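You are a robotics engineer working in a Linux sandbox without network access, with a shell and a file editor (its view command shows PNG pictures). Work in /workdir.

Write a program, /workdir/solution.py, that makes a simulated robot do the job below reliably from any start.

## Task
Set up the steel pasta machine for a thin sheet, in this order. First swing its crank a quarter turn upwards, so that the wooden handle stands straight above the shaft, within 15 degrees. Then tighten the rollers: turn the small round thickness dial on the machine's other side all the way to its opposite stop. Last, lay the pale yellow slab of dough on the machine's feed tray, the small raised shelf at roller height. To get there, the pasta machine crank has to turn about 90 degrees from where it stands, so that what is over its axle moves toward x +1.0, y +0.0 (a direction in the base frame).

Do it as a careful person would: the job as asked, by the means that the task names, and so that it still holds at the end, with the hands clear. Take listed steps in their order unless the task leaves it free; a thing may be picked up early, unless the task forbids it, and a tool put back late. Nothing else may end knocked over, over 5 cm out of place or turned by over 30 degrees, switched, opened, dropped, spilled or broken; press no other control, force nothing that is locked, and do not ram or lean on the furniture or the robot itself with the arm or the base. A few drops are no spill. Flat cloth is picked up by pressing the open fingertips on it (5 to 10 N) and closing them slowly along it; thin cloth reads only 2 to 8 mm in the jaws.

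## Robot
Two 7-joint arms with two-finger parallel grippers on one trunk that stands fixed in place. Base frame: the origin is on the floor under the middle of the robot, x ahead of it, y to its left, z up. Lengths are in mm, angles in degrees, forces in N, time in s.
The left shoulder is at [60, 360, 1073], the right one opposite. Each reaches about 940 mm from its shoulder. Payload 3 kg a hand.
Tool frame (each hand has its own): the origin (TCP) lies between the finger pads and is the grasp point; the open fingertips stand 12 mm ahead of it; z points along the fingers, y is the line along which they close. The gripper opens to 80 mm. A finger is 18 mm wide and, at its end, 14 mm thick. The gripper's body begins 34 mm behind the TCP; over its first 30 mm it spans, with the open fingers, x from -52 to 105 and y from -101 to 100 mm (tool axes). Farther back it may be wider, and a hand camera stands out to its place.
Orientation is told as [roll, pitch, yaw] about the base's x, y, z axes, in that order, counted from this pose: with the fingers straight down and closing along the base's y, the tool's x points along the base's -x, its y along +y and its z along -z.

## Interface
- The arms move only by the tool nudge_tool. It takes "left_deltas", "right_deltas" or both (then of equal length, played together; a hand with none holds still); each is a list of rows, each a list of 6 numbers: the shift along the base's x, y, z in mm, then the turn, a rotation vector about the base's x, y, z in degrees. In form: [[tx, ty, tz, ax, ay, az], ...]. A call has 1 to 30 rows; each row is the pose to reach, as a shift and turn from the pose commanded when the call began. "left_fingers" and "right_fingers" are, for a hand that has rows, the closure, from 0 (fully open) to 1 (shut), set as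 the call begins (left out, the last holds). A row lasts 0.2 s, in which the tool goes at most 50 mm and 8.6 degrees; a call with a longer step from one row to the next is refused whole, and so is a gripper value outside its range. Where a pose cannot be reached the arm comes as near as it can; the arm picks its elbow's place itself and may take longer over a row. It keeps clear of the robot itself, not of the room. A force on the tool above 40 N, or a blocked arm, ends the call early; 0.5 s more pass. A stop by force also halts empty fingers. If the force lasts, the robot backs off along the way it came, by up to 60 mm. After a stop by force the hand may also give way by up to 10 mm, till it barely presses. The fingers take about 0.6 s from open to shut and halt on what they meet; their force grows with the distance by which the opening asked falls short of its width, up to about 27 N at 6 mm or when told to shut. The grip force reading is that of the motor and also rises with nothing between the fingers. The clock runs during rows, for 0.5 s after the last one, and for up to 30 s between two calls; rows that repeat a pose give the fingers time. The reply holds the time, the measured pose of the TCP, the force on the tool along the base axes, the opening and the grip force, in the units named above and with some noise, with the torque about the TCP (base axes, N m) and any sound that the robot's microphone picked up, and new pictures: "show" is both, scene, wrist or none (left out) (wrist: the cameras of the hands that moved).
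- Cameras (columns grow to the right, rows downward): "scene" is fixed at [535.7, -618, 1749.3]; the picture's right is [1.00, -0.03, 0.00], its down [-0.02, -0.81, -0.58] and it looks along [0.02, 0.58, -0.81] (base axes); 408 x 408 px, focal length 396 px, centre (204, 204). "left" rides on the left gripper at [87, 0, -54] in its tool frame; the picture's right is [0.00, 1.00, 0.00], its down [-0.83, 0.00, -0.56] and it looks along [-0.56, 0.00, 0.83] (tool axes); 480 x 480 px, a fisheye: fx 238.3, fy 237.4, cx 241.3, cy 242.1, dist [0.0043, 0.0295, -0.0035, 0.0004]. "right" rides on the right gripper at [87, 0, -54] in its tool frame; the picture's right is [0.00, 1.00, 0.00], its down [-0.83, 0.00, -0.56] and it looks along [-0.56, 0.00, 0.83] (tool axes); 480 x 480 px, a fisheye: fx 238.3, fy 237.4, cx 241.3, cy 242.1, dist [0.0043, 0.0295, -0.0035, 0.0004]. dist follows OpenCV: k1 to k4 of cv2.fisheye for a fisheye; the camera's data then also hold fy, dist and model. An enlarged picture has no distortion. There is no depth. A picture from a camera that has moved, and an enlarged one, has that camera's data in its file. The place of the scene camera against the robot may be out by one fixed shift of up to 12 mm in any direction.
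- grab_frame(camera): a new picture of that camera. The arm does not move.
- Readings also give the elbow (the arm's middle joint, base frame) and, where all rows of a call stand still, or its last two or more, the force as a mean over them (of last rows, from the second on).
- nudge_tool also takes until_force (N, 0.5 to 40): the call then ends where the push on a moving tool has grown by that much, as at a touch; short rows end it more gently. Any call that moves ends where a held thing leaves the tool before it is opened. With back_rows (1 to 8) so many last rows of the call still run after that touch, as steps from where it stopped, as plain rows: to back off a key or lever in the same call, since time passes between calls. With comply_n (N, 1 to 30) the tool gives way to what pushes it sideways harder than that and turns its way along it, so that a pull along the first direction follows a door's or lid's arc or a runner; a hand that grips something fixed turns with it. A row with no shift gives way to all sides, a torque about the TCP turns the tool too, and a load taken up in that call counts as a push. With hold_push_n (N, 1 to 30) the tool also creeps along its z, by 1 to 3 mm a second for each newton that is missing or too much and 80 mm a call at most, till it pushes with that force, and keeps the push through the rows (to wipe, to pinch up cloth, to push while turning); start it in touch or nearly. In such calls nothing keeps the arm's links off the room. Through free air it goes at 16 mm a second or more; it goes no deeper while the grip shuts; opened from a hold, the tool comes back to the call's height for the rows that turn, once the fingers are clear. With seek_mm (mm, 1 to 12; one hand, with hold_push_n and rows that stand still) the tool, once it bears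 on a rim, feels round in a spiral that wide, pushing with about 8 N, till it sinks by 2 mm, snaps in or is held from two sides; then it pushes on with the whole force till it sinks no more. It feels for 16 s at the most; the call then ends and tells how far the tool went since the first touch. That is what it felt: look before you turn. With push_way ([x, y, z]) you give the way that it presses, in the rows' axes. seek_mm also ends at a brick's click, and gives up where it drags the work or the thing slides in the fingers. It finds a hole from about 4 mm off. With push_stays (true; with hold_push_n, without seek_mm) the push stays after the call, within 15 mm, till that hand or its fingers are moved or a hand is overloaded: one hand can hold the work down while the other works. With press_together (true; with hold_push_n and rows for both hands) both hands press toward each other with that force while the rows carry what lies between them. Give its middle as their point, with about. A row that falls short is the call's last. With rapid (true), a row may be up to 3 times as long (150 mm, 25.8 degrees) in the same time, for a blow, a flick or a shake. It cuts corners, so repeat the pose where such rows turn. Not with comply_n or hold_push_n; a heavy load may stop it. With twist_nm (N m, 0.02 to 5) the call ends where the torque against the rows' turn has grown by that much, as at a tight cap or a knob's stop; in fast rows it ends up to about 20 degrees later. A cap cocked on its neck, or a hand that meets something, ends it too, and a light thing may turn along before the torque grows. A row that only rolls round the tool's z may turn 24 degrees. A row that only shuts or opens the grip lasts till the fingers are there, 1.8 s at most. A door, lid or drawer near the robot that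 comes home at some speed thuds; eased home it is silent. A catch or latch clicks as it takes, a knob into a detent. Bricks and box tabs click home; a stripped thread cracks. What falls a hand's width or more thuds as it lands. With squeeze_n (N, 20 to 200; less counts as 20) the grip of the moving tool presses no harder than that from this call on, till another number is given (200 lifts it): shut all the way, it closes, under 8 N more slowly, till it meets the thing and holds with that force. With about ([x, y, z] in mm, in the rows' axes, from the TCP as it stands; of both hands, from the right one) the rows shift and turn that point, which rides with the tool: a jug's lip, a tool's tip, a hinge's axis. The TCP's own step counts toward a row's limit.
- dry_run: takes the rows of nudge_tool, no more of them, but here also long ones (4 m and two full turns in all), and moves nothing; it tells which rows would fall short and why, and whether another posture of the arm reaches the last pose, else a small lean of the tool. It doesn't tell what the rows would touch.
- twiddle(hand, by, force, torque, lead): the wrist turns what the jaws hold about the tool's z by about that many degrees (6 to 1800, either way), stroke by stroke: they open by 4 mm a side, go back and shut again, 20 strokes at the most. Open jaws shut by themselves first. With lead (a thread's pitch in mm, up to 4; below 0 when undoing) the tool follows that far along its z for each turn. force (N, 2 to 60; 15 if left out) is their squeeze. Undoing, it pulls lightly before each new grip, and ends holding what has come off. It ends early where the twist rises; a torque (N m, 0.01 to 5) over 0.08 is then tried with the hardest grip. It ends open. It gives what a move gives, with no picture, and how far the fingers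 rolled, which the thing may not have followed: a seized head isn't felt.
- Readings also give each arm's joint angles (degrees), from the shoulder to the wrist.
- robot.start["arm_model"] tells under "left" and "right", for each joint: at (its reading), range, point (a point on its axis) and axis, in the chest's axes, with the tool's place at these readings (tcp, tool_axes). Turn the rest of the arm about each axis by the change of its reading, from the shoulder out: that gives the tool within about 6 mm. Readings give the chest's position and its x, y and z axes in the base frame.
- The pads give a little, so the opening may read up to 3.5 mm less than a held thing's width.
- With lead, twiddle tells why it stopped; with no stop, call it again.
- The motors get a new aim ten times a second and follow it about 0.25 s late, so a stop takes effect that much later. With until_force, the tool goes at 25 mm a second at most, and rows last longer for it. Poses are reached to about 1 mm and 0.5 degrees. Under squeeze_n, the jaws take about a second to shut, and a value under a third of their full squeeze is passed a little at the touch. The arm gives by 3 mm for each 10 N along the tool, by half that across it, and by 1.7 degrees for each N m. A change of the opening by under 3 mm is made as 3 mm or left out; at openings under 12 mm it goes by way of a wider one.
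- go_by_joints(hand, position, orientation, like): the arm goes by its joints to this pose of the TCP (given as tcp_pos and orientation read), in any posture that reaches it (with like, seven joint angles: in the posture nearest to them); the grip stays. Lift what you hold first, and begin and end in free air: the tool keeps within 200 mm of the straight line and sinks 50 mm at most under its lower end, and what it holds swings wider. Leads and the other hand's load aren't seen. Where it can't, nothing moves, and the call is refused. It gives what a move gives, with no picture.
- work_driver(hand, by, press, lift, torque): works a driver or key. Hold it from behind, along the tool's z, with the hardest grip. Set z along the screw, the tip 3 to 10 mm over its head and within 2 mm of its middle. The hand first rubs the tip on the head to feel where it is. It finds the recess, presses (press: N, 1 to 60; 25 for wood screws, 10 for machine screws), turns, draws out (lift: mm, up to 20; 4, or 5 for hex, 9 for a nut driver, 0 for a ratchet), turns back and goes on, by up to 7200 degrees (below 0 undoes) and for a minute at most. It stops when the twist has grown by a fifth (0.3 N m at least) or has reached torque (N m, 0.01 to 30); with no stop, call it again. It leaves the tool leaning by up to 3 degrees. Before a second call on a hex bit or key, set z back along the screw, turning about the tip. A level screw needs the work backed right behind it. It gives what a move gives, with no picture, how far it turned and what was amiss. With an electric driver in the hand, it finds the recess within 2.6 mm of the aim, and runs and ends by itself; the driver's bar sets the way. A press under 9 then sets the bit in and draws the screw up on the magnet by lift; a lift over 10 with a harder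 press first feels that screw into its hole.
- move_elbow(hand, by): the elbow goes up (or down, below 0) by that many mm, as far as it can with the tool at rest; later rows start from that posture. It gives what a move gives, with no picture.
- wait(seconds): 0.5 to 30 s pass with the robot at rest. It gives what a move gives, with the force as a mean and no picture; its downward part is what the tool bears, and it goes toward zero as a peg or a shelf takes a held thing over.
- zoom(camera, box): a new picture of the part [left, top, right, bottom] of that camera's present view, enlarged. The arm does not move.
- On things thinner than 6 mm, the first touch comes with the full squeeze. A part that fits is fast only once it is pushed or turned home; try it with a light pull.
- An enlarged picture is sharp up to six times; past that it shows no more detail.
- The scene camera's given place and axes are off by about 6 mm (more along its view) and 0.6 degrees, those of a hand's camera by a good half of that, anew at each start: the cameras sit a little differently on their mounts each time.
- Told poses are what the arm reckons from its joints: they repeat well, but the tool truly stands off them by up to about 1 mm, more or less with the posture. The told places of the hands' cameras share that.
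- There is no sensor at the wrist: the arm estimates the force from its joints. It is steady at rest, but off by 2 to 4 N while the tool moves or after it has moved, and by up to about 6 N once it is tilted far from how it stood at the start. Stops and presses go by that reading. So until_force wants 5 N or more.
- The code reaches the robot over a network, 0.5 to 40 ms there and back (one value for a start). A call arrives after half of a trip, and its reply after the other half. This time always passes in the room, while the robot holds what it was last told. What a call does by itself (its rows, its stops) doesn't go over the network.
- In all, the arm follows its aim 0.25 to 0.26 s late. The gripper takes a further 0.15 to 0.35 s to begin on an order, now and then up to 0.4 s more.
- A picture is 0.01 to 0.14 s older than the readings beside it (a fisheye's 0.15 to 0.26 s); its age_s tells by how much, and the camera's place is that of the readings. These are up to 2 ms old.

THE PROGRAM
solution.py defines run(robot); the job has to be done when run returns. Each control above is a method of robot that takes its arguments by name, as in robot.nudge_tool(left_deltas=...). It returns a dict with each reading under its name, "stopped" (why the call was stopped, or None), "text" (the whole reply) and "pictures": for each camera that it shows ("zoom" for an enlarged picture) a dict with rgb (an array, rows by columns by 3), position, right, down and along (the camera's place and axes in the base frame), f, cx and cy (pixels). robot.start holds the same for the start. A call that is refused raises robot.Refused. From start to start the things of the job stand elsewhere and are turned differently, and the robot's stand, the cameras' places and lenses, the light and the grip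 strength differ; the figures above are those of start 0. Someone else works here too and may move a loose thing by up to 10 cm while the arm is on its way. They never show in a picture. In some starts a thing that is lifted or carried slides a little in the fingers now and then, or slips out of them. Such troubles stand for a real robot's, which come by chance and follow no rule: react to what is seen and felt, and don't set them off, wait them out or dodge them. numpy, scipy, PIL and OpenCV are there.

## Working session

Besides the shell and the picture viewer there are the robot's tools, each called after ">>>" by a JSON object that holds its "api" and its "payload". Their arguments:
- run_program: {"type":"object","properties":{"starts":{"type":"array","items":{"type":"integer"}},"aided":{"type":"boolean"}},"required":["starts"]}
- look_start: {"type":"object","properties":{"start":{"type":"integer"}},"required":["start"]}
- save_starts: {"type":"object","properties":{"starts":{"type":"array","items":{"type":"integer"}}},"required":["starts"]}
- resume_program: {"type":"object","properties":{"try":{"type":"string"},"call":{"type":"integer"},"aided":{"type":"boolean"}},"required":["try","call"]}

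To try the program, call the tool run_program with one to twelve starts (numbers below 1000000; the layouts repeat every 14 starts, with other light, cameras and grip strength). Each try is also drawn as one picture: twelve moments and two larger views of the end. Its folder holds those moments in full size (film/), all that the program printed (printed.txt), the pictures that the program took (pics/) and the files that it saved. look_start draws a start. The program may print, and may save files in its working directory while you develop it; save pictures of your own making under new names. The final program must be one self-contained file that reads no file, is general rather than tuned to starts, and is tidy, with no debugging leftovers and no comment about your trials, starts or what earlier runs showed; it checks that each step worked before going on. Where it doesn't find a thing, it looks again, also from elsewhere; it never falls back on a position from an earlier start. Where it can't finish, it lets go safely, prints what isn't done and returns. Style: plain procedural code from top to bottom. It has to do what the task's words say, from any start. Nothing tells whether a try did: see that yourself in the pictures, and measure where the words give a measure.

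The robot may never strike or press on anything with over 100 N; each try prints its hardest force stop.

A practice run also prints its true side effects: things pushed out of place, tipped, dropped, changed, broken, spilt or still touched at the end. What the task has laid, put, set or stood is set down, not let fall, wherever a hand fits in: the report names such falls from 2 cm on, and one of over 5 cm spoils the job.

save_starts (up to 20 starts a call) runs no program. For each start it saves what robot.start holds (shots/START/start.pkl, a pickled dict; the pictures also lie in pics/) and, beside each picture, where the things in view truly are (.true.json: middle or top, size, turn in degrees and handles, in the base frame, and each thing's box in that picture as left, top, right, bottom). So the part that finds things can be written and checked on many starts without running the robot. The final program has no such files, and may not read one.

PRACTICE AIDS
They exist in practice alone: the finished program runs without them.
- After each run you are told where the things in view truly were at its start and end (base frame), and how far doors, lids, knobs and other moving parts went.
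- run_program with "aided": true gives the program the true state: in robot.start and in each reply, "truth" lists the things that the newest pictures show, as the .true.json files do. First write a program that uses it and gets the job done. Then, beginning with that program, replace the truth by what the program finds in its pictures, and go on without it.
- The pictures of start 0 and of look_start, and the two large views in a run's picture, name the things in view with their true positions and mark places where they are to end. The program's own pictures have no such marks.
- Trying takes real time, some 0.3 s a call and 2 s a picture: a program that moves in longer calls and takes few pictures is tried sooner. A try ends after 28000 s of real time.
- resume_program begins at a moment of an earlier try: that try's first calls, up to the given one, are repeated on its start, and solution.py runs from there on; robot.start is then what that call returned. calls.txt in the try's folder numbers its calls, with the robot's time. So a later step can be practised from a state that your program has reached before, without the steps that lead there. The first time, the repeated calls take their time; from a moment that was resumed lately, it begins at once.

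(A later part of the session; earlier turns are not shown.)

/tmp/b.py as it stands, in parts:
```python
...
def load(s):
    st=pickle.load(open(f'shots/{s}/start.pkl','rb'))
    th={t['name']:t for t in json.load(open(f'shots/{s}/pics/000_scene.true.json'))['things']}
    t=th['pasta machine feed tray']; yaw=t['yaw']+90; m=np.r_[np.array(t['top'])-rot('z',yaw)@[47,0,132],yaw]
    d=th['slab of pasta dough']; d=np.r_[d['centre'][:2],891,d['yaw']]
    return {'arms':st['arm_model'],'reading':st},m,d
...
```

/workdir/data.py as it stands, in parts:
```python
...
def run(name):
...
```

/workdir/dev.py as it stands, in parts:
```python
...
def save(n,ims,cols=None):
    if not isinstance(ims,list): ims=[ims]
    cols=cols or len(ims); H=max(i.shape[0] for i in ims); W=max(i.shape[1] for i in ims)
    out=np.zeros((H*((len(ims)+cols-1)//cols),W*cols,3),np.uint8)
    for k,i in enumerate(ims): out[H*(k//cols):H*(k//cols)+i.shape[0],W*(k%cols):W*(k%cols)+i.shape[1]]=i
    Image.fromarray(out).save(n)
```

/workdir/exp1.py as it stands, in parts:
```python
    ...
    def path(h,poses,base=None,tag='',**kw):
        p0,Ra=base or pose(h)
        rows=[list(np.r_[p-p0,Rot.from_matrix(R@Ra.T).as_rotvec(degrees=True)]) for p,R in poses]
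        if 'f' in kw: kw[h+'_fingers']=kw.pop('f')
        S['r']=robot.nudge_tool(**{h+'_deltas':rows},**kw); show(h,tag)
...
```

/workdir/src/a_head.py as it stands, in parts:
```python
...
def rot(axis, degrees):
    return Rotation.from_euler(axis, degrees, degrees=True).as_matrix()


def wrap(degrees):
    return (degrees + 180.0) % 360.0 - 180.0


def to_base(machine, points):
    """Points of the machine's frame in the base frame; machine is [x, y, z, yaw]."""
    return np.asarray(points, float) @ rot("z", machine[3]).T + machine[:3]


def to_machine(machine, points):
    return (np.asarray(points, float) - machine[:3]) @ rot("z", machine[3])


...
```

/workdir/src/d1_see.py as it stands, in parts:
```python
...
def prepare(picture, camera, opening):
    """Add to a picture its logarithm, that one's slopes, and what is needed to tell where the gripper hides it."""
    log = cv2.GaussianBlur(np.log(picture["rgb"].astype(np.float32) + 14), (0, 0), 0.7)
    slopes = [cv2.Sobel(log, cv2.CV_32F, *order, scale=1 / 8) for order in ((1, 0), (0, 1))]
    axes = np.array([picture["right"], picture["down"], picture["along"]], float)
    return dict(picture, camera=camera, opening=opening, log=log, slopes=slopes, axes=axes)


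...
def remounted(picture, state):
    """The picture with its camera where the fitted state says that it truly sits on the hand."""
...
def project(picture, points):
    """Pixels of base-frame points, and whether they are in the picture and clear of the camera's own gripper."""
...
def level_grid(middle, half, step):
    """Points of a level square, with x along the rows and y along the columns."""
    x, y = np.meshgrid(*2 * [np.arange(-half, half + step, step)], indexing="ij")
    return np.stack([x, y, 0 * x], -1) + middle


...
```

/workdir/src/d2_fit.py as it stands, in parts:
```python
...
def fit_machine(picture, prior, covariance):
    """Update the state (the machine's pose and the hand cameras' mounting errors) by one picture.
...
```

View /workdir/v/d_close.png

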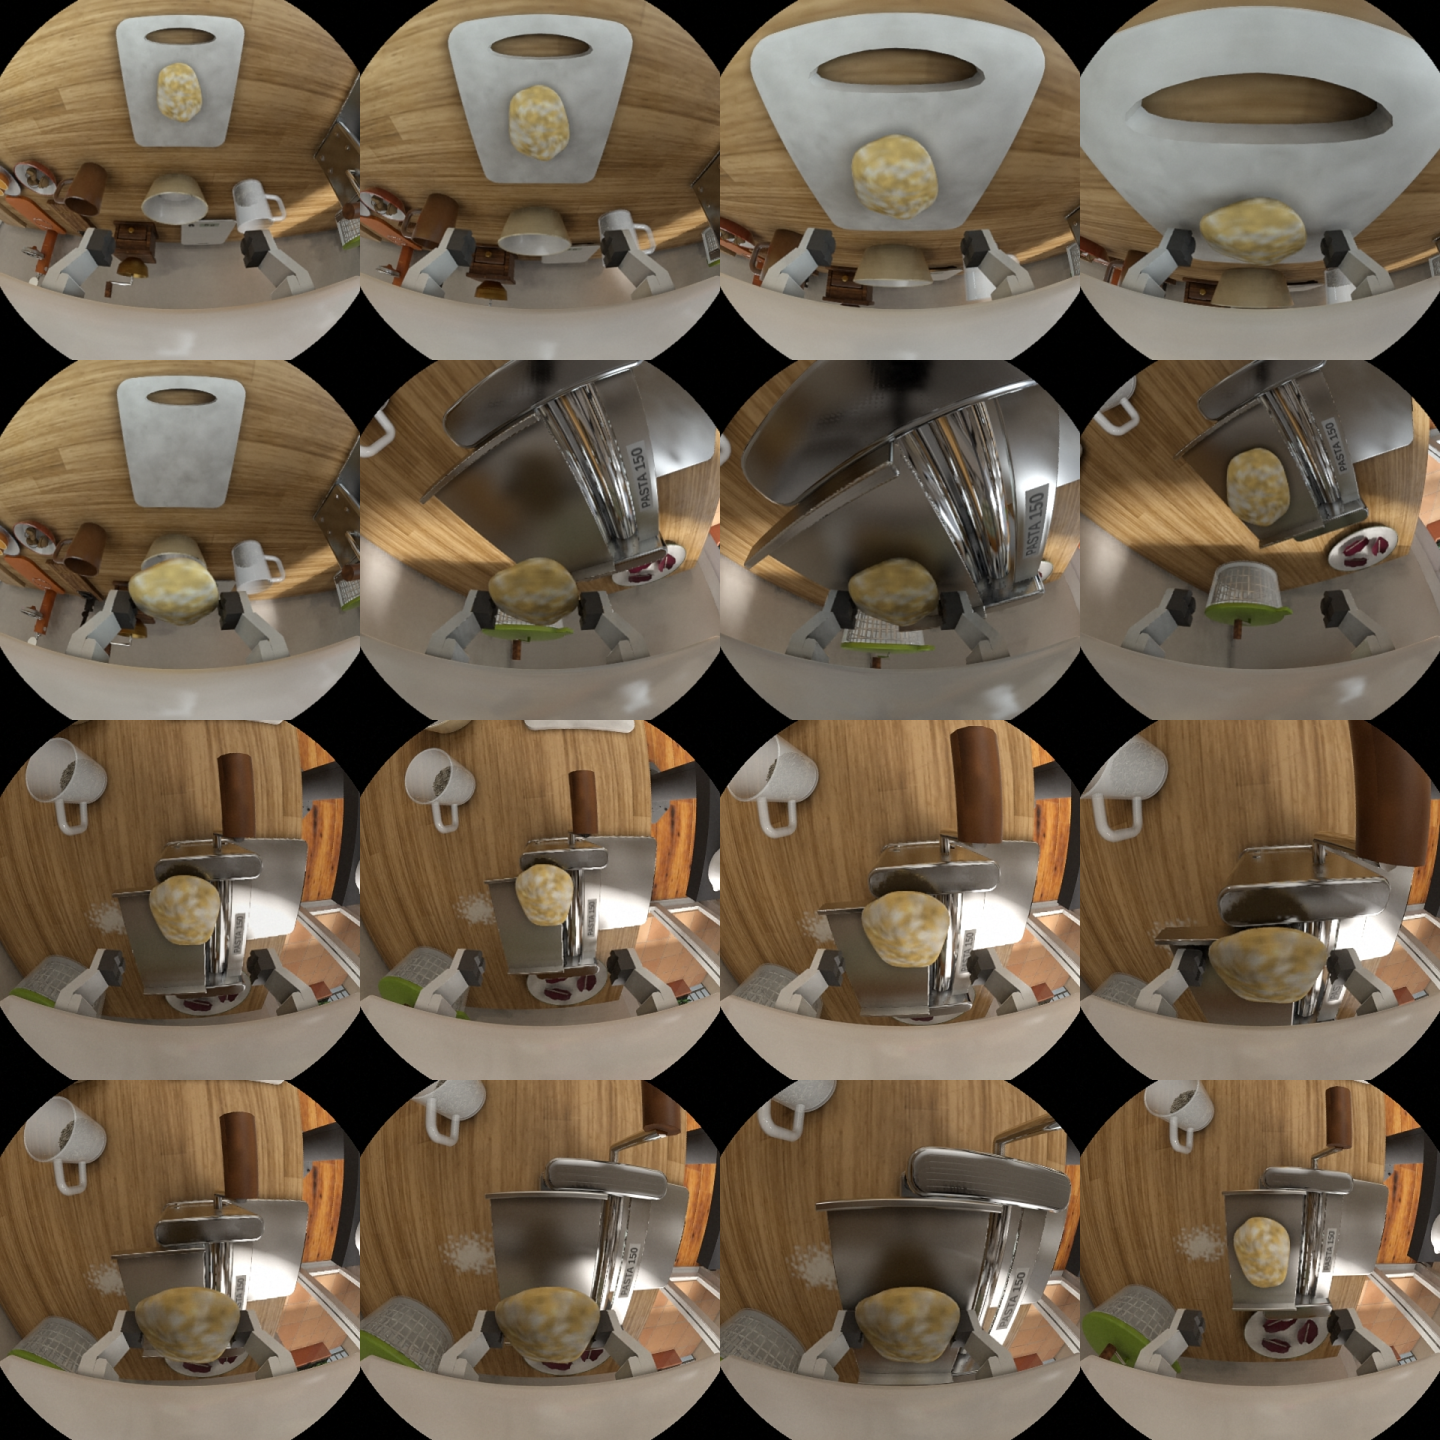

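```bash
cd /workdir; cat > /tmp/m.py <<'E'
import sys; sys.path.insert(0,'/workdir')
from data import *
RUNS=['006_start0','006_start7','007_start5','007_start1','007_start2','007_start3','007_start6','007_start9']
ims=[]
for n in RUNS[1:]:
    R=run(n)
    k=[i for i,p in enumerate(R) if p['camera']=='scene'][1]
    print(n,k,[(i,p['camera'][0],int(p['position'][2]-880),int(p['truth']['dough'][2]-880)) for i,p in enumerate(R) if i>k+2])
    if n in('007_start1',): continue
    sel=[k+3,k+5,k+6,len(R)-7,len(R)-4]
    for i in sel: ims.append(cv2.resize(R[i]['rgb'],(280,280),interpolation=cv2.INTER_AREA))
save('v/d_close2.png',ims,5)
E
python3 /tmp/m.py
```

```text
006_start7 20 [(23, 'l', 269, 19), (24, 'l', 188, 19), (25, 'l', 118, 19), (26, 'l', 79, 19), (27, 'l', 270, 210), (28, 'l', 245, 185), (29, 'l', 199, 140), (30, 'l', 245, 140), (31, 'l', 304, 140), (32, 's', 735, 140), (33, 'l', 414, 140), (34, 'r', 414, 140)]
007_start5 20 [(23, 'r', 284, 19), (24, 'r', 204, 19), (25, 'r', 134, 19), (26, 'r', 94, 19), (27, 's', 827, 19), (28, 'l', 414, 19), (29, 'r', 414, 19), (30, 'r', 283, 19), (31, 'r', 204, 19), (32, 'r', 134, 19), (33, 'r', 94, 19), (34, 'r', 283, 208), (35, 'r', 260, 185), (36, 'r', 216, 140), (37, 'r', 260, 140), (38, 'r', 319, 140), (39, 's', 827, 140), (40, 'l', 414, 140), (41, 'r', 414, 140)]
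007_start1 17 [(20, 'l', 269, 19), (21, 'l', 188, 19), (22, 'l', 118, 19), (23, 'l', 79, 19), (24, 'l', 269, 210), (25, 's', 901, 147), (26, 'l', 413, 147), (27, 'r', 414, 147), (28, 'l', 283, 147), (29, 'l', 321, 147), (30, 'l', 251, 147), (31, 'l', 214, 147), (32, 'l', 281, 214), (33, 'l', 260, 193), (34, 'l', 215, 148), (35, 'l', 260, 140), (36, 'l', 318, 140), (37, 's', 901, 140), (38, 'l', 413, 140), (39, 'r', 414, 140)]
007_start2 17 [(20, 'l', 295, 19), (21, 'l', 217, 19), (22, 'l', 148, 19), (23, 'l', 107, 19), (24, 'l', 296, 208), (25, 'l', 273, 185), (26, 'l', 228, 140), (27, 'l', 273, 140), (28, 'l', 330, 140), (29, 's', 857, 140), (30, 'l', 413, 140), (31, 'r', 415, 140)]
007_start3 17 [(20, 'l', 305, 19), (21, 'l', 228, 19), (22, 'l', 158, 19), (23, 'l', 118, 19), (24, 'l', 305, 19), (25, 'l', 283, 19), (26, 'l', 239, 19), (27, 'l', 283, 19), (28, 'l', 339, 19), (29, 's', 898, 19), (30, 'l', 414, 19), (31, 'r', 415, 19)]
007_start6 19 [(22, 'r', 305, 19), (23, 'r', 228, 19), (24, 'r', 157, 19), (25, 'r', 118, 19), (26, 'r', 306, 19), (27, 'r', 283, 19), (28, 'r', 239, 19), (29, 'r', 284, 19), (30, 'r', 341, 19), (31, 's', 878, 19), (32, 'l', 413, 19), (33, 'r', 414, 19)]
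007_start9 20 [(23, 'l', 305, 19), (24, 'l', 228, 19), (25, 'l', 157, 19), (26, 'l', 117, 19), (27, 'l', 305, 206), (28, 'l', 282, 184), (29, 'l', 239, 140), (30, 'l', 283, 140), (31, 'l', 341, 140), (32, 's', 834, 140), (33, 'l', 413, 140), (34, 'r', 414, 140)]
```

View /workdir/v/d_close2.png

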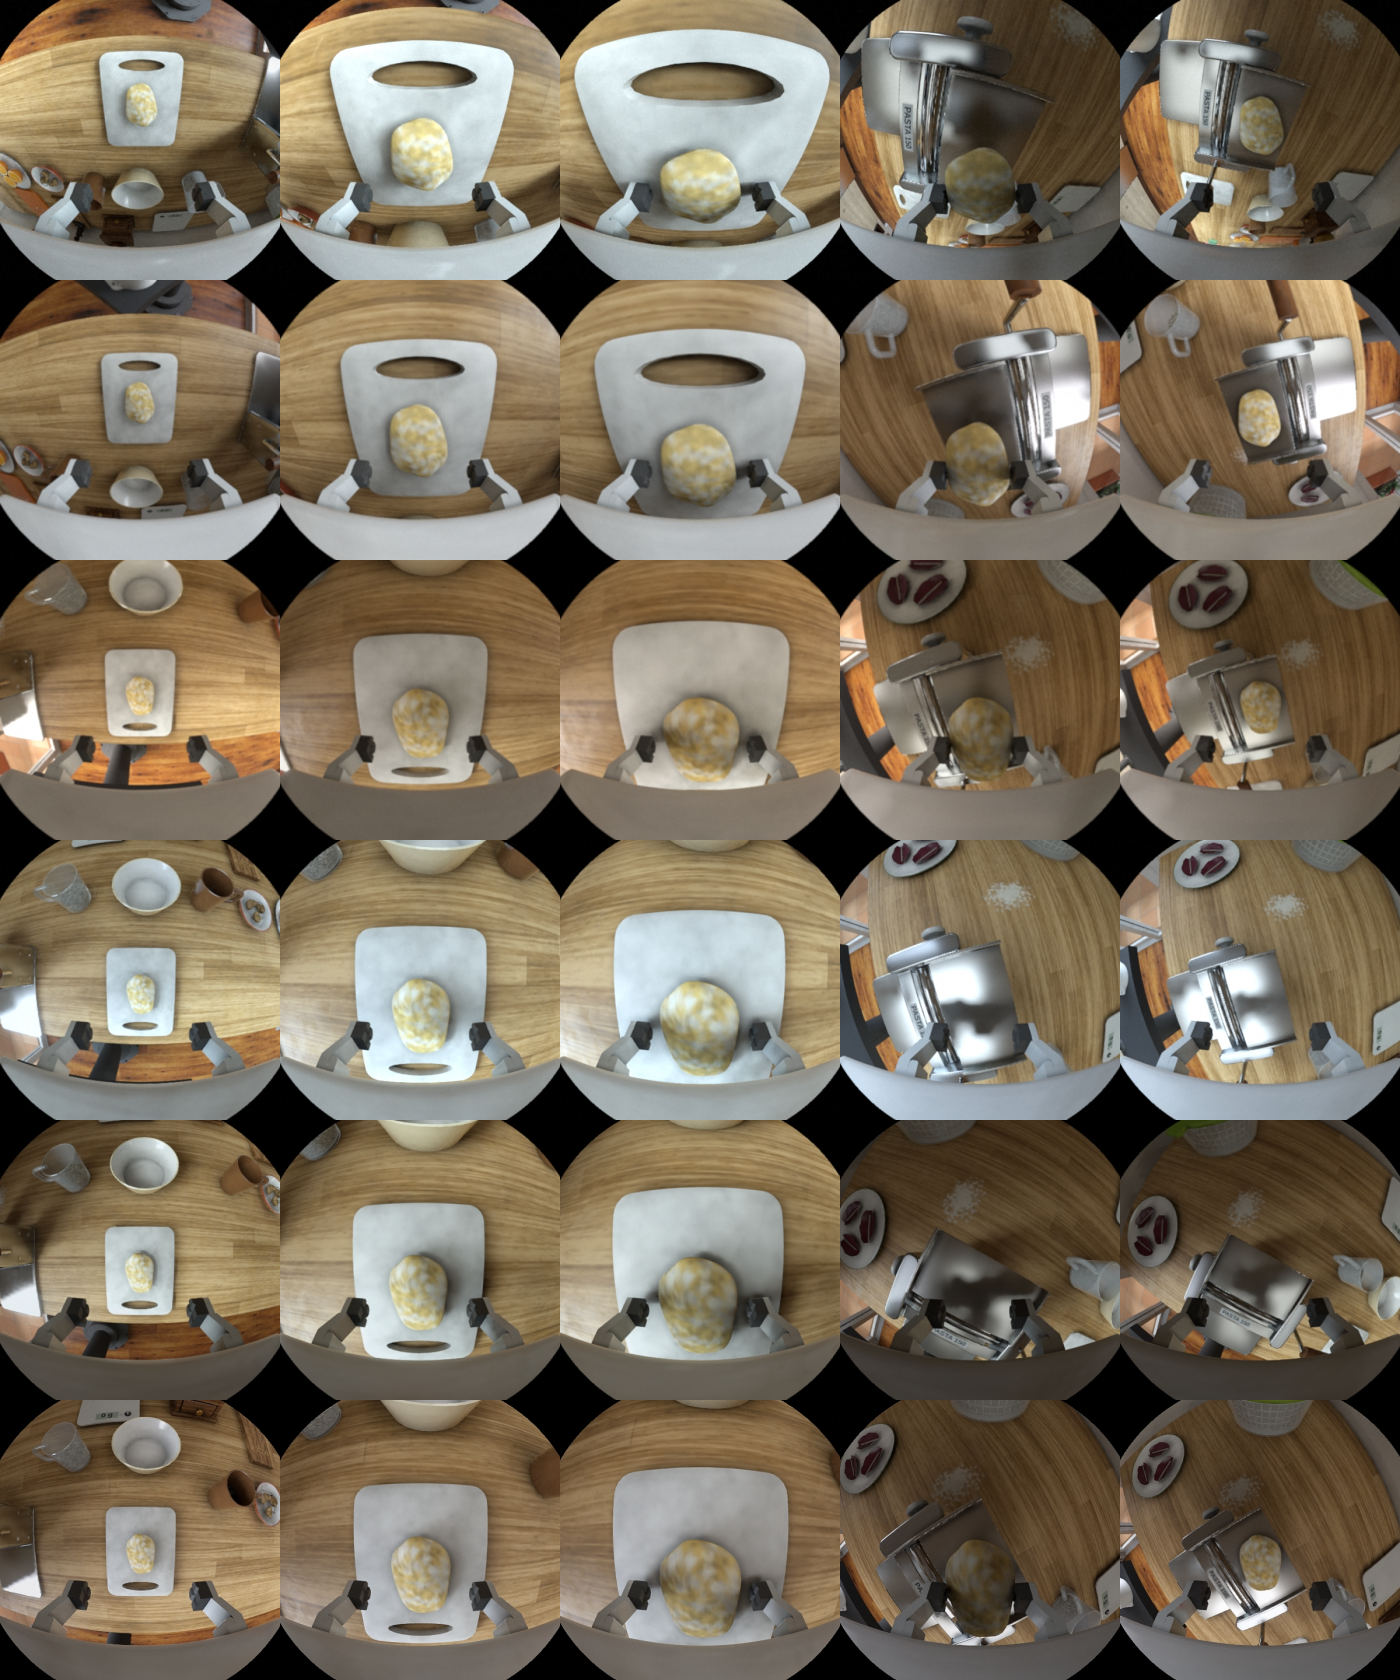

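```bash
cd /workdir; cat > /tmp/n.py <<'E'
import sys; sys.path.insert(0,'/workdir')
from data import *
RUNS=['006_start0','006_start7','007_start5','007_start1','007_start2','007_start3','007_start6','007_start9']
ims=[]
for n in RUNS[1:]:
    R=run(n)
    k=[i for i,p in enumerate(R) if p['camera']=='scene'][1]
    if n in('007_start1',): continue
    sel=[k,k+3,k+6,len(R)-7,len(R)-4]
    for i in sel:
        L=cv2.GaussianBlur(np.log(R[i]['rgb'].astype(np.float32)+14),(0,0),1)
        y=L@np.float32([-1.2,2.2,-1]); y-=np.median(y[100:300,100:380])
        ims.append(cv2.resize(np.repeat(np.clip(90+y*500,0,255).astype(np.uint8)[...,None],3,2),(260,260),interpolation=cv2.INTER_AREA))
save('v/d_y.png',ims,5)
E
python3 /tmp/n.py
```

```text
(no output)
```

View /workdir/v/d_y.png

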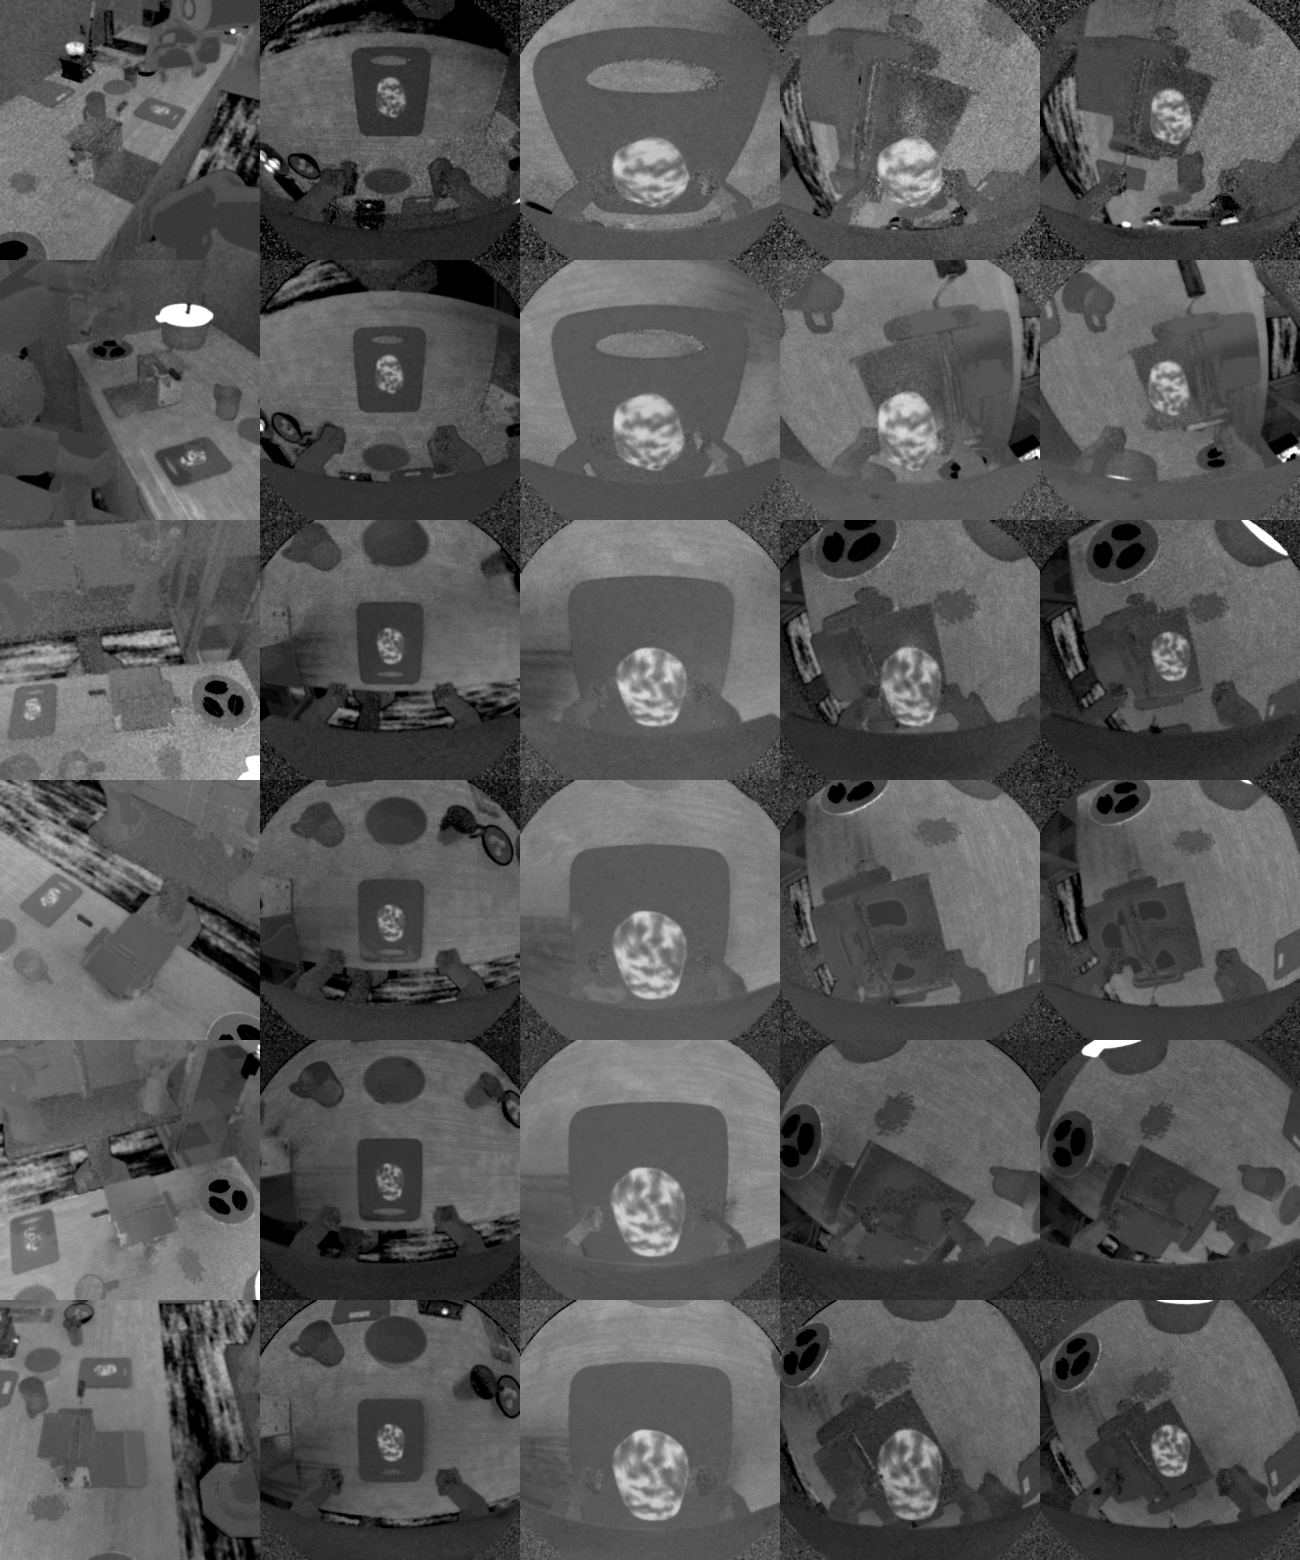

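```bash
cd /workdir; cat > src/d4_dough.py <<'E'


# ---------------------------------------------------------------- finding the dough

def yellowness(picture):
    """How much more yellow than wood, steel and white things each pixel is."""
    yellow = cv2.GaussianBlur(picture["log"] @ np.float32([-1.5, 2.5, -1]), (0, 0), 1)
    return yellow - np.median(yellow[100:300, 100:380])


def yellow_spots(picture, grid):
    """On a level grid with 3 mm steps, how much each point looks like the middle of the dough (up to 1)."""
    pixels, seen = project(picture, grid)
    yellow = cv2.remap(yellowness(picture), pixels.astype(np.float32), None, cv2.INTER_LINEAR)
    yellow = np.where(yellow < 0.7, np.clip(yellow / 0.15, 0, 1), -1) * seen
    radius = np.linalg.norm(level_grid([0, 0, 0], 66, 3), axis=2)
    core, ring = radius < 28, (radius > 48) & (radius < 66)
    return cv2.filter2D(yellow, -1, core / core.sum()) - 1.5 * cv2.filter2D(np.abs(yellow), -1, ring / ring.sum())


def fit_dough(picture, guess, reach):
    """The dough ([x, y, floor, heading of its length]) within reach of a guess, or None if it does not show there."""
    grid = level_grid(guess[:3] + [0, 0, 12], reach + 66, 3)
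    spots = np.where(np.linalg.norm(grid[..., :2] - guess[:2], axis=2) <= reach, yellow_spots(picture, grid), 0)
    start = np.r_[grid[np.unravel_index(spots.argmax(), spots.shape)][:2], guess[2:]]
    if spots.max() < 0.15:
        return None
    yellow = yellowness(picture)
    core = np.rint(project(picture, to_base(start, DOUGH_SHAPE * [0.5, 0.6, 1]))[0]).astype(int).clip(0, len(yellow) - 1)
    size = int(1500 / np.linalg.norm(start[:3] - picture["position"])) | 1
    mask = (yellow > 0.35 * np.percentile(yellow[core[:, 1], core[:, 0]], 80)).astype(np.uint8)
    for operation, width in ((cv2.MORPH_OPEN, 3), (cv2.MORPH_CLOSE, size), (cv2.MORPH_OPEN, size)):
        mask = cv2.morphologyEx(mask, operation, cv2.getStructuringElement(cv2.MORPH_ELLIPSE, (width, width)))
    blobs = ndimage.label(mask)[0]
    blob = np.bincount(blobs[core[:, 1], core[:, 0]], minlength=2)[1:].argmax() + 1
    if not (blobs == blob).any():
        return None
    ways = np.array([rot("z", angle)[:2, 0] for angle in range(0, 360, 10)]).T
    outline = (np.argwhere(blobs == blob)[:, ::-1] @ ways).max(0)
    scale = np.linalg.norm(start[:3] - picture["position"]) / picture["f"]

    def misses(dough):
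        shown = (project(picture, to_base(dough, DOUGH_SHAPE))[0] @ ways).max(0)
        return np.r_[scale * (shown - outline), 0.1 * (dough[2] - guess[2])]

    fit = min((optimize.least_squares(misses, start + [0, 0, 0, turn], loss="soft_l1", diff_step=1e-4)
               for turn in (0, 60, -60)), key=lambda fit: fit.cost)
    global DBG; DBG=(spots.max(), np.abs(fit.fun).mean(), blobs==blob, outline, ways, scale)
    return fit.x
E
cat > /tmp/o.py <<'E'
import sys,time; sys.path.insert(0,'/workdir')
from data import *
from scipy import optimize
exec(''.join(open('src/'+f+'.py').read() for f in ('a_head','a2_model','a3_model','d1_see','d2_fit','d4_dough')))
def shape(a=42.5,b=30,n=2.4,layers=((2,.93),(8,1),(13,.9),(16,.6))):
    t=np.radians(np.arange(0,360,10)); c,s=np.cos(t),np.sin(t); r=(abs(c)**n+abs(s)**n)**(-1/n)
    return np.vstack([np.c_[a*k*r*c,b*k*r*s,z+0*t] for z,k in layers])
DOUGH_SHAPE=shape()
RUNS=['006_start0','006_start7','007_start5','007_start1','007_start2','007_start3','007_start6','007_start9']
def prep(p): return prepare(p,p['camera'],p['reading'].get(p['camera']+'_gripper_width'))
COV=np.diag(np.r_[9,9,5,1.5,[2,2,4,.3,.3,.3]*2]**2)
import os
def states():
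    if os.path.exists('/tmp/states.pkl'): return pickle.load(open('/tmp/states.pkl','rb'))
    S={}
    for name in RUNS:
        P=run(name); k=[i for i,p in enumerate(P) if p['camera']=='scene'][1]; V=P[3:k]
        state=np.r_[V[0]['truth']['machine'],np.zeros(12)]; cov=COV.copy()
        for i,p in enumerate(V):
            if i and prep(p)['opening']<60 and prep(V[i-1])['opening']<60: cov=cov+np.diag(np.r_[1.5,1.5,0,.4,np.zeros(12)]**2)
            state,cov,q=fit_machine(prep(p),state,cov)
        S[name]=state
    pickle.dump(S,open('/tmp/states.pkl','wb')); return S
if __name__=='__main__':
  S=states(); ims=[]; D=[]
  for name in RUNS:
    P=run(name); k=[i for i,p in enumerate(P) if p['camera']=='scene'][1]; out=[]
    for i,p in enumerate(P[k+3:-3]):
        if p['camera']=='scene' or p['position'][2]>1280: continue
        q=remounted(prep(p),S[name]); d=p['truth']['dough']; T=np.r_[d[:2],d[2]-8,d[3]]
        if np.linalg.norm(T[:2]-q['position'][:2])>200: 
            tcp=np.array(p['reading'][p['camera']+'_tcp_pos']); f=fit_dough(q,np.r_[tcp-[0,0,13],0],30); out.append('empty' if f is None else f'FALSE{DBG[0]:.2f}'); continue
        f=fit_dough(q,T+[20,-10,0,20],100)
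        if f is None: out.append('None'); continue
        e=np.r_[to_machine(T,f[:3]),wrap(2*(f[3]-T[3]))/2]
        out.append(' '.join(f'{x:.0f}' for x in e)+f' ({DBG[0]:.2f} {DBG[1]:.1f})'); D.append((name,q,T,DBG))
        if i in(0,3,5,8):
            im=(255*(q['rgb']/255.)**.7).astype(np.uint8); cs=cv2.findContours(DBG[2].astype(np.uint8),0,1)[0]; cv2.drawContours(im,cs,-1,(0,0,255),1)
            px=project(q,to_base(f,DOUGH_SHAPE))[0]; cv2.polylines(im,[np.rint(cv2.convexHull(px.astype(np.float32))).astype(int)],True,(255,0,0),1)
            c=np.clip(px.mean(0).astype(int),100,380); ims.append(im[c[1]-100:c[1]+100,c[0]-100:c[0]+100])
    print(name[4:],' | '.join(out))
  save('v/d_fit.png',ims,7); pickle.dump(D,open('/tmp/D.pkl','wb'))
E
time python3 /tmp/o.py
```

```text
start0 -3 -0 -5 4 (0.64 1.2) | -3 -0 -2 4 (0.64 1.2) | -6 -0 -4 8 (0.67 0.7) | -10 -1 -2 13 (0.65 0.6) | -21 0 -7 8 (0.58 0.9) | 16 -1 4 -18 (0.44 7.5) | 2 -1 -5 -14 (0.56 3.2) | 5 -8 7 31 (0.60 2.0) | 3 -4 11 17 (0.46 2.0)
start7 -3 2 -5 5 (0.48 1.2) | -3 1 -3 5 (0.54 1.2) | -3 1 -1 6 (0.59 1.1) | -5 0 -2 8 (0.65 0.7) | -7 -2 -4 12 (0.48 1.5) | 7 14 17 -30 (0.52 6.2) | -4 -0 -1 4 (0.60 1.8) | -1 0 2 5 (0.60 1.2) | -2 0 2 6 (0.62 1.2)
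start5 -4 0 -7 5 (0.57 1.1) | -3 0 -4 4 (0.59 1.1) | -3 0 -2 5 (0.62 1.2) | -3 0 -2 6 (0.63 0.9) | -4 1 -7 5 (0.58 1.1) | -3 1 -4 5 (0.60 1.1) | -2 1 -2 5 (0.62 1.2) | -3 1 -3 5 (0.63 1.0) | -8 1 -11 3 (0.51 1.8) | -5 0 -5 5 (0.55 1.9) | -4 2 -3 3 (0.55 1.9) | 4 -2 16 16 (0.57 2.4) | 0 3 4 6 (0.62 1.2)
start1 -3 1 -5 4 (0.56 1.1) | -4 1 -3 5 (0.61 1.1) | -4 1 -2 6 (0.64 1.1) | -6 1 -3 7 (0.64 0.7) | -11 -0 -8 3 (0.55 1.5) | -7 -10 32 -23 (0.44 2.9) | 2 1 -11 4 (0.51 0.8) | -4 -10 15 -29 (0.52 2.5) | -2 -5 -1 -17 (0.51 2.8) | 19 4 -19 6 (0.45 1.9) | 11 2 -14 20 (0.50 1.9) | 5 2 -12 8 (0.50 1.8) | -1 -4 11 -11 (0.57 1.5) | -3 -6 28 -14 (0.53 2.8)
start2 1 0 -9 5 (0.55 1.0) | 2 -0 -5 5 (0.58 0.9) | 1 1 -3 5 (0.59 0.9) | 1 1 -3 6 (0.63 0.8) | 6 1 -10 5 (0.51 1.7) | 3 2 -9 6 (0.54 1.8) | 3 1 -8 6 (0.58 1.5) | -1 1 -1 9 (0.57 0.8) | 0 1 -5 6 (0.56 1.0)
start3 5 -0 -6 5 (0.54 1.0) | 5 1 -3 6 (0.51 1.0) | 4 1 -0 6 (0.57 0.9) | 4 1 -0 5 (0.62 1.0) | 6 0 -14 4 (0.51 1.4) | empty | empty | empty | empty
start6 3 0 -7 5 (0.43 1.1) | 3 2 -5 6 (0.44 1.2) | 2 0 -2 6 (0.59 1.1) | 2 1 -0 7 (0.62 1.0) | 4 1 -15 4 (0.41 1.4) | empty | empty | empty | FALSE0.18
start9 -1 2 -6 5 (0.55 1.0) | -0 1 -3 5 (0.57 1.0) | -0 1 0 6 (0.61 1.0) | 0 2 1 5 (0.60 0.9) | 3 2 -5 5 (0.44 1.9) | 3 1 -5 4 (0.47 1.9) | 2 2 -6 6 (0.51 1.7) | -0 3 -1 6 (0.63 1.0) | -1 3 -2 5 (0.63 0.9)
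real	0m21.086s
user	0m32.913s
sys	0m1.999s
```

View /workdir/v/d_fit.png

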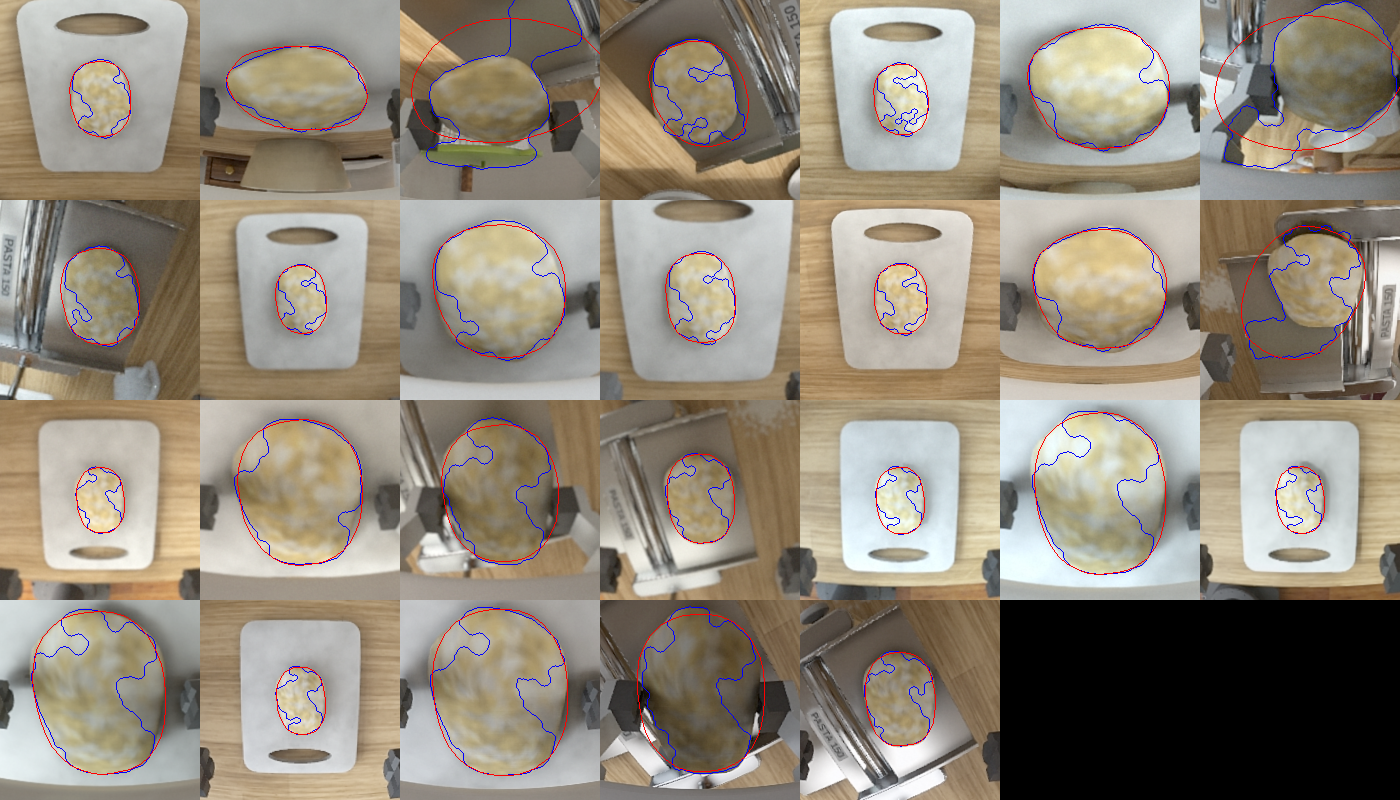

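```bash
cd /workdir; python3 - <<'E'
s=open('src/d4_dough.py').read()
a=s.index("    yellow = yellowness(picture)\n    core"); b=s.index("    ways = np.array")
s=s[:a]+'''    scale = np.linalg.norm(start[:3] - picture["position"]) / picture["f"]
    small, large = (cv2.getStructuringElement(cv2.MORPH_ELLIPSE, 2 * [int(size / scale) | 1]) for size in (PS, PL))
    yellow = yellowness(picture)
    mottles = np.minimum(yellow, cv2.morphologyEx(yellow, cv2.MORPH_TOPHAT, large)) * (yellow < 0.6)
    core = tuple(np.rint(project(picture, to_base(start, DOUGH_SHAPE * [0.5, 0.6, 1]))[0]).astype(int).clip(0, len(yellow) - 1).T[::-1])
    mask = (mottles > PT * np.percentile(mottles[core], 80)).astype(np.uint8)
    for operation, kernel in ((cv2.MORPH_OPEN, None), (cv2.MORPH_CLOSE, small), (cv2.MORPH_OPEN, small)):
        mask = cv2.morphologyEx(mask, operation, kernel)
    blobs = ndimage.label(mask)[0]
    blob = np.bincount(blobs[core], minlength=2)[1:].argmax() + 1
    if not (blobs == blob).any():
        return None
'''+s[b:]
s=s.replace('''    scale = np.linalg.norm(start[:3] - picture["position"]) / picture["f"]

    def''','''
    def''')
open('src/d4_dough.py','w').write(s)
s=open('/tmp/o.py').read()
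s=s.replace("DOUGH_SHAPE=shape()","DOUGH_SHAPE=shape(42,29.3)\nPS,PL,PT=[float(x) for x in sys.argv[1:4]] if len(sys.argv)>3 else (8,30,.4)")
open('/tmp/o.py','w').write(s)
E
time python3 /tmp/o.py 8 30 .4
```

```text
start0 -3 -0 -5 4 (0.64 1.3) | -3 -0 -1 4 (0.64 1.2) | -5 -1 -4 9 (0.67 0.7) | -9 -1 -2 14 (0.65 0.6) | -15 -1 -6 12 (0.58 2.2) | 16 -2 5 -18 (0.44 7.0) | 1 -1 -5 -16 (0.56 3.1) | -2 -1 -0 8 (0.60 1.1) | 3 -4 11 15 (0.46 1.9)
start7 -2 2 -3 4 (0.48 1.2) | -2 1 -1 5 (0.54 1.2) | -2 1 -1 6 (0.59 1.1) | -4 -0 -2 10 (0.65 0.6) | -6 -3 -2 14 (0.48 1.4) | -7 0 -3 -1 (0.52 1.2) | -3 1 -0 -3 (0.60 1.9) | -1 0 1 5 (0.60 1.2) | -2 0 1 4 (0.62 1.3)
start5 -4 1 -7 4 (0.57 1.2) | -4 -1 -11 10 (0.59 1.9) | -2 0 -2 5 (0.62 1.1) | -3 -0 -3 7 (0.63 0.9) | -10 -3 -74 35 (0.58 1.4) | -4 -0 -10 10 (0.60 1.8) | -2 0 -1 5 (0.62 1.2) | -3 0 -4 7 (0.63 0.9) | -9 1 -13 4 (0.51 1.7) | -5 -0 -5 5 (0.55 1.9) | -5 2 -5 2 (0.55 2.0) | 4 -2 14 16 (0.57 2.2) | -1 1 -3 11 (0.62 2.1)
start1 -3 1 -3 4 (0.56 1.2) | -3 1 -2 4 (0.61 1.1) | -3 1 -1 6 (0.64 1.0) | -5 0 -2 8 (0.64 0.7) | -11 -0 -8 3 (0.55 1.5) | 43 -4 -53 46 (0.44 1.4) | 41 -3 -64 45 (0.51 1.5) | 46 -3 -42 53 (0.52 1.5) | -3 -5 -0 -17 (0.51 2.9) | 19 3 -18 -2 (0.45 1.7) | 10 2 -14 20 (0.50 2.1) | 4 2 -11 9 (0.50 2.1) | 0 -2 5 -2 (0.57 1.6) | 1 -1 5 -1 (0.53 1.4)
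start2 1 0 -10 5 (0.55 1.0) | 27 -4 -48 30 (0.58 1.1) | 1 1 -2 6 (0.59 0.9) | 1 1 -3 6 (0.63 1.0) | 6 1 -10 5 (0.51 1.8) | 29 -3 -29 26 (0.54 1.7) | 2 1 -8 6 (0.58 1.5) | -2 1 -1 9 (0.57 0.9) | -1 1 -4 6 (0.56 1.1)
start3 34 -6 -82 37 (0.54 1.6) | 4 1 -0 6 (0.51 1.1) | 3 1 0 5 (0.57 1.0) | 27 -3 -21 33 (0.62 1.2) | 38 -6 -96 36 (0.51 1.7) | empty | empty | empty | empty
start6 2 0 -6 5 (0.43 1.1) | 31 -3 -59 39 (0.44 1.5) | 2 1 -2 8 (0.59 1.3) | 2 1 -0 6 (0.62 1.1) | 3 0 -12 4 (0.41 1.5) | empty | empty | empty | FALSE0.18
start9 27 -2 -79 38 (0.55 1.5) | 21 -3 -44 30 (0.57 1.2) | -1 1 1 6 (0.61 1.0) | 22 -3 -19 32 (0.60 1.3) | 2 2 -3 5 (0.44 1.7) | 2 2 -5 5 (0.47 1.9) | 2 2 -5 5 (0.51 1.9) | -0 3 -1 5 (0.63 1.1) | -1 3 -2 5 (0.63 1.1)
real	0m11.258s
user	0m14.082s
sys	0m1.017s
```

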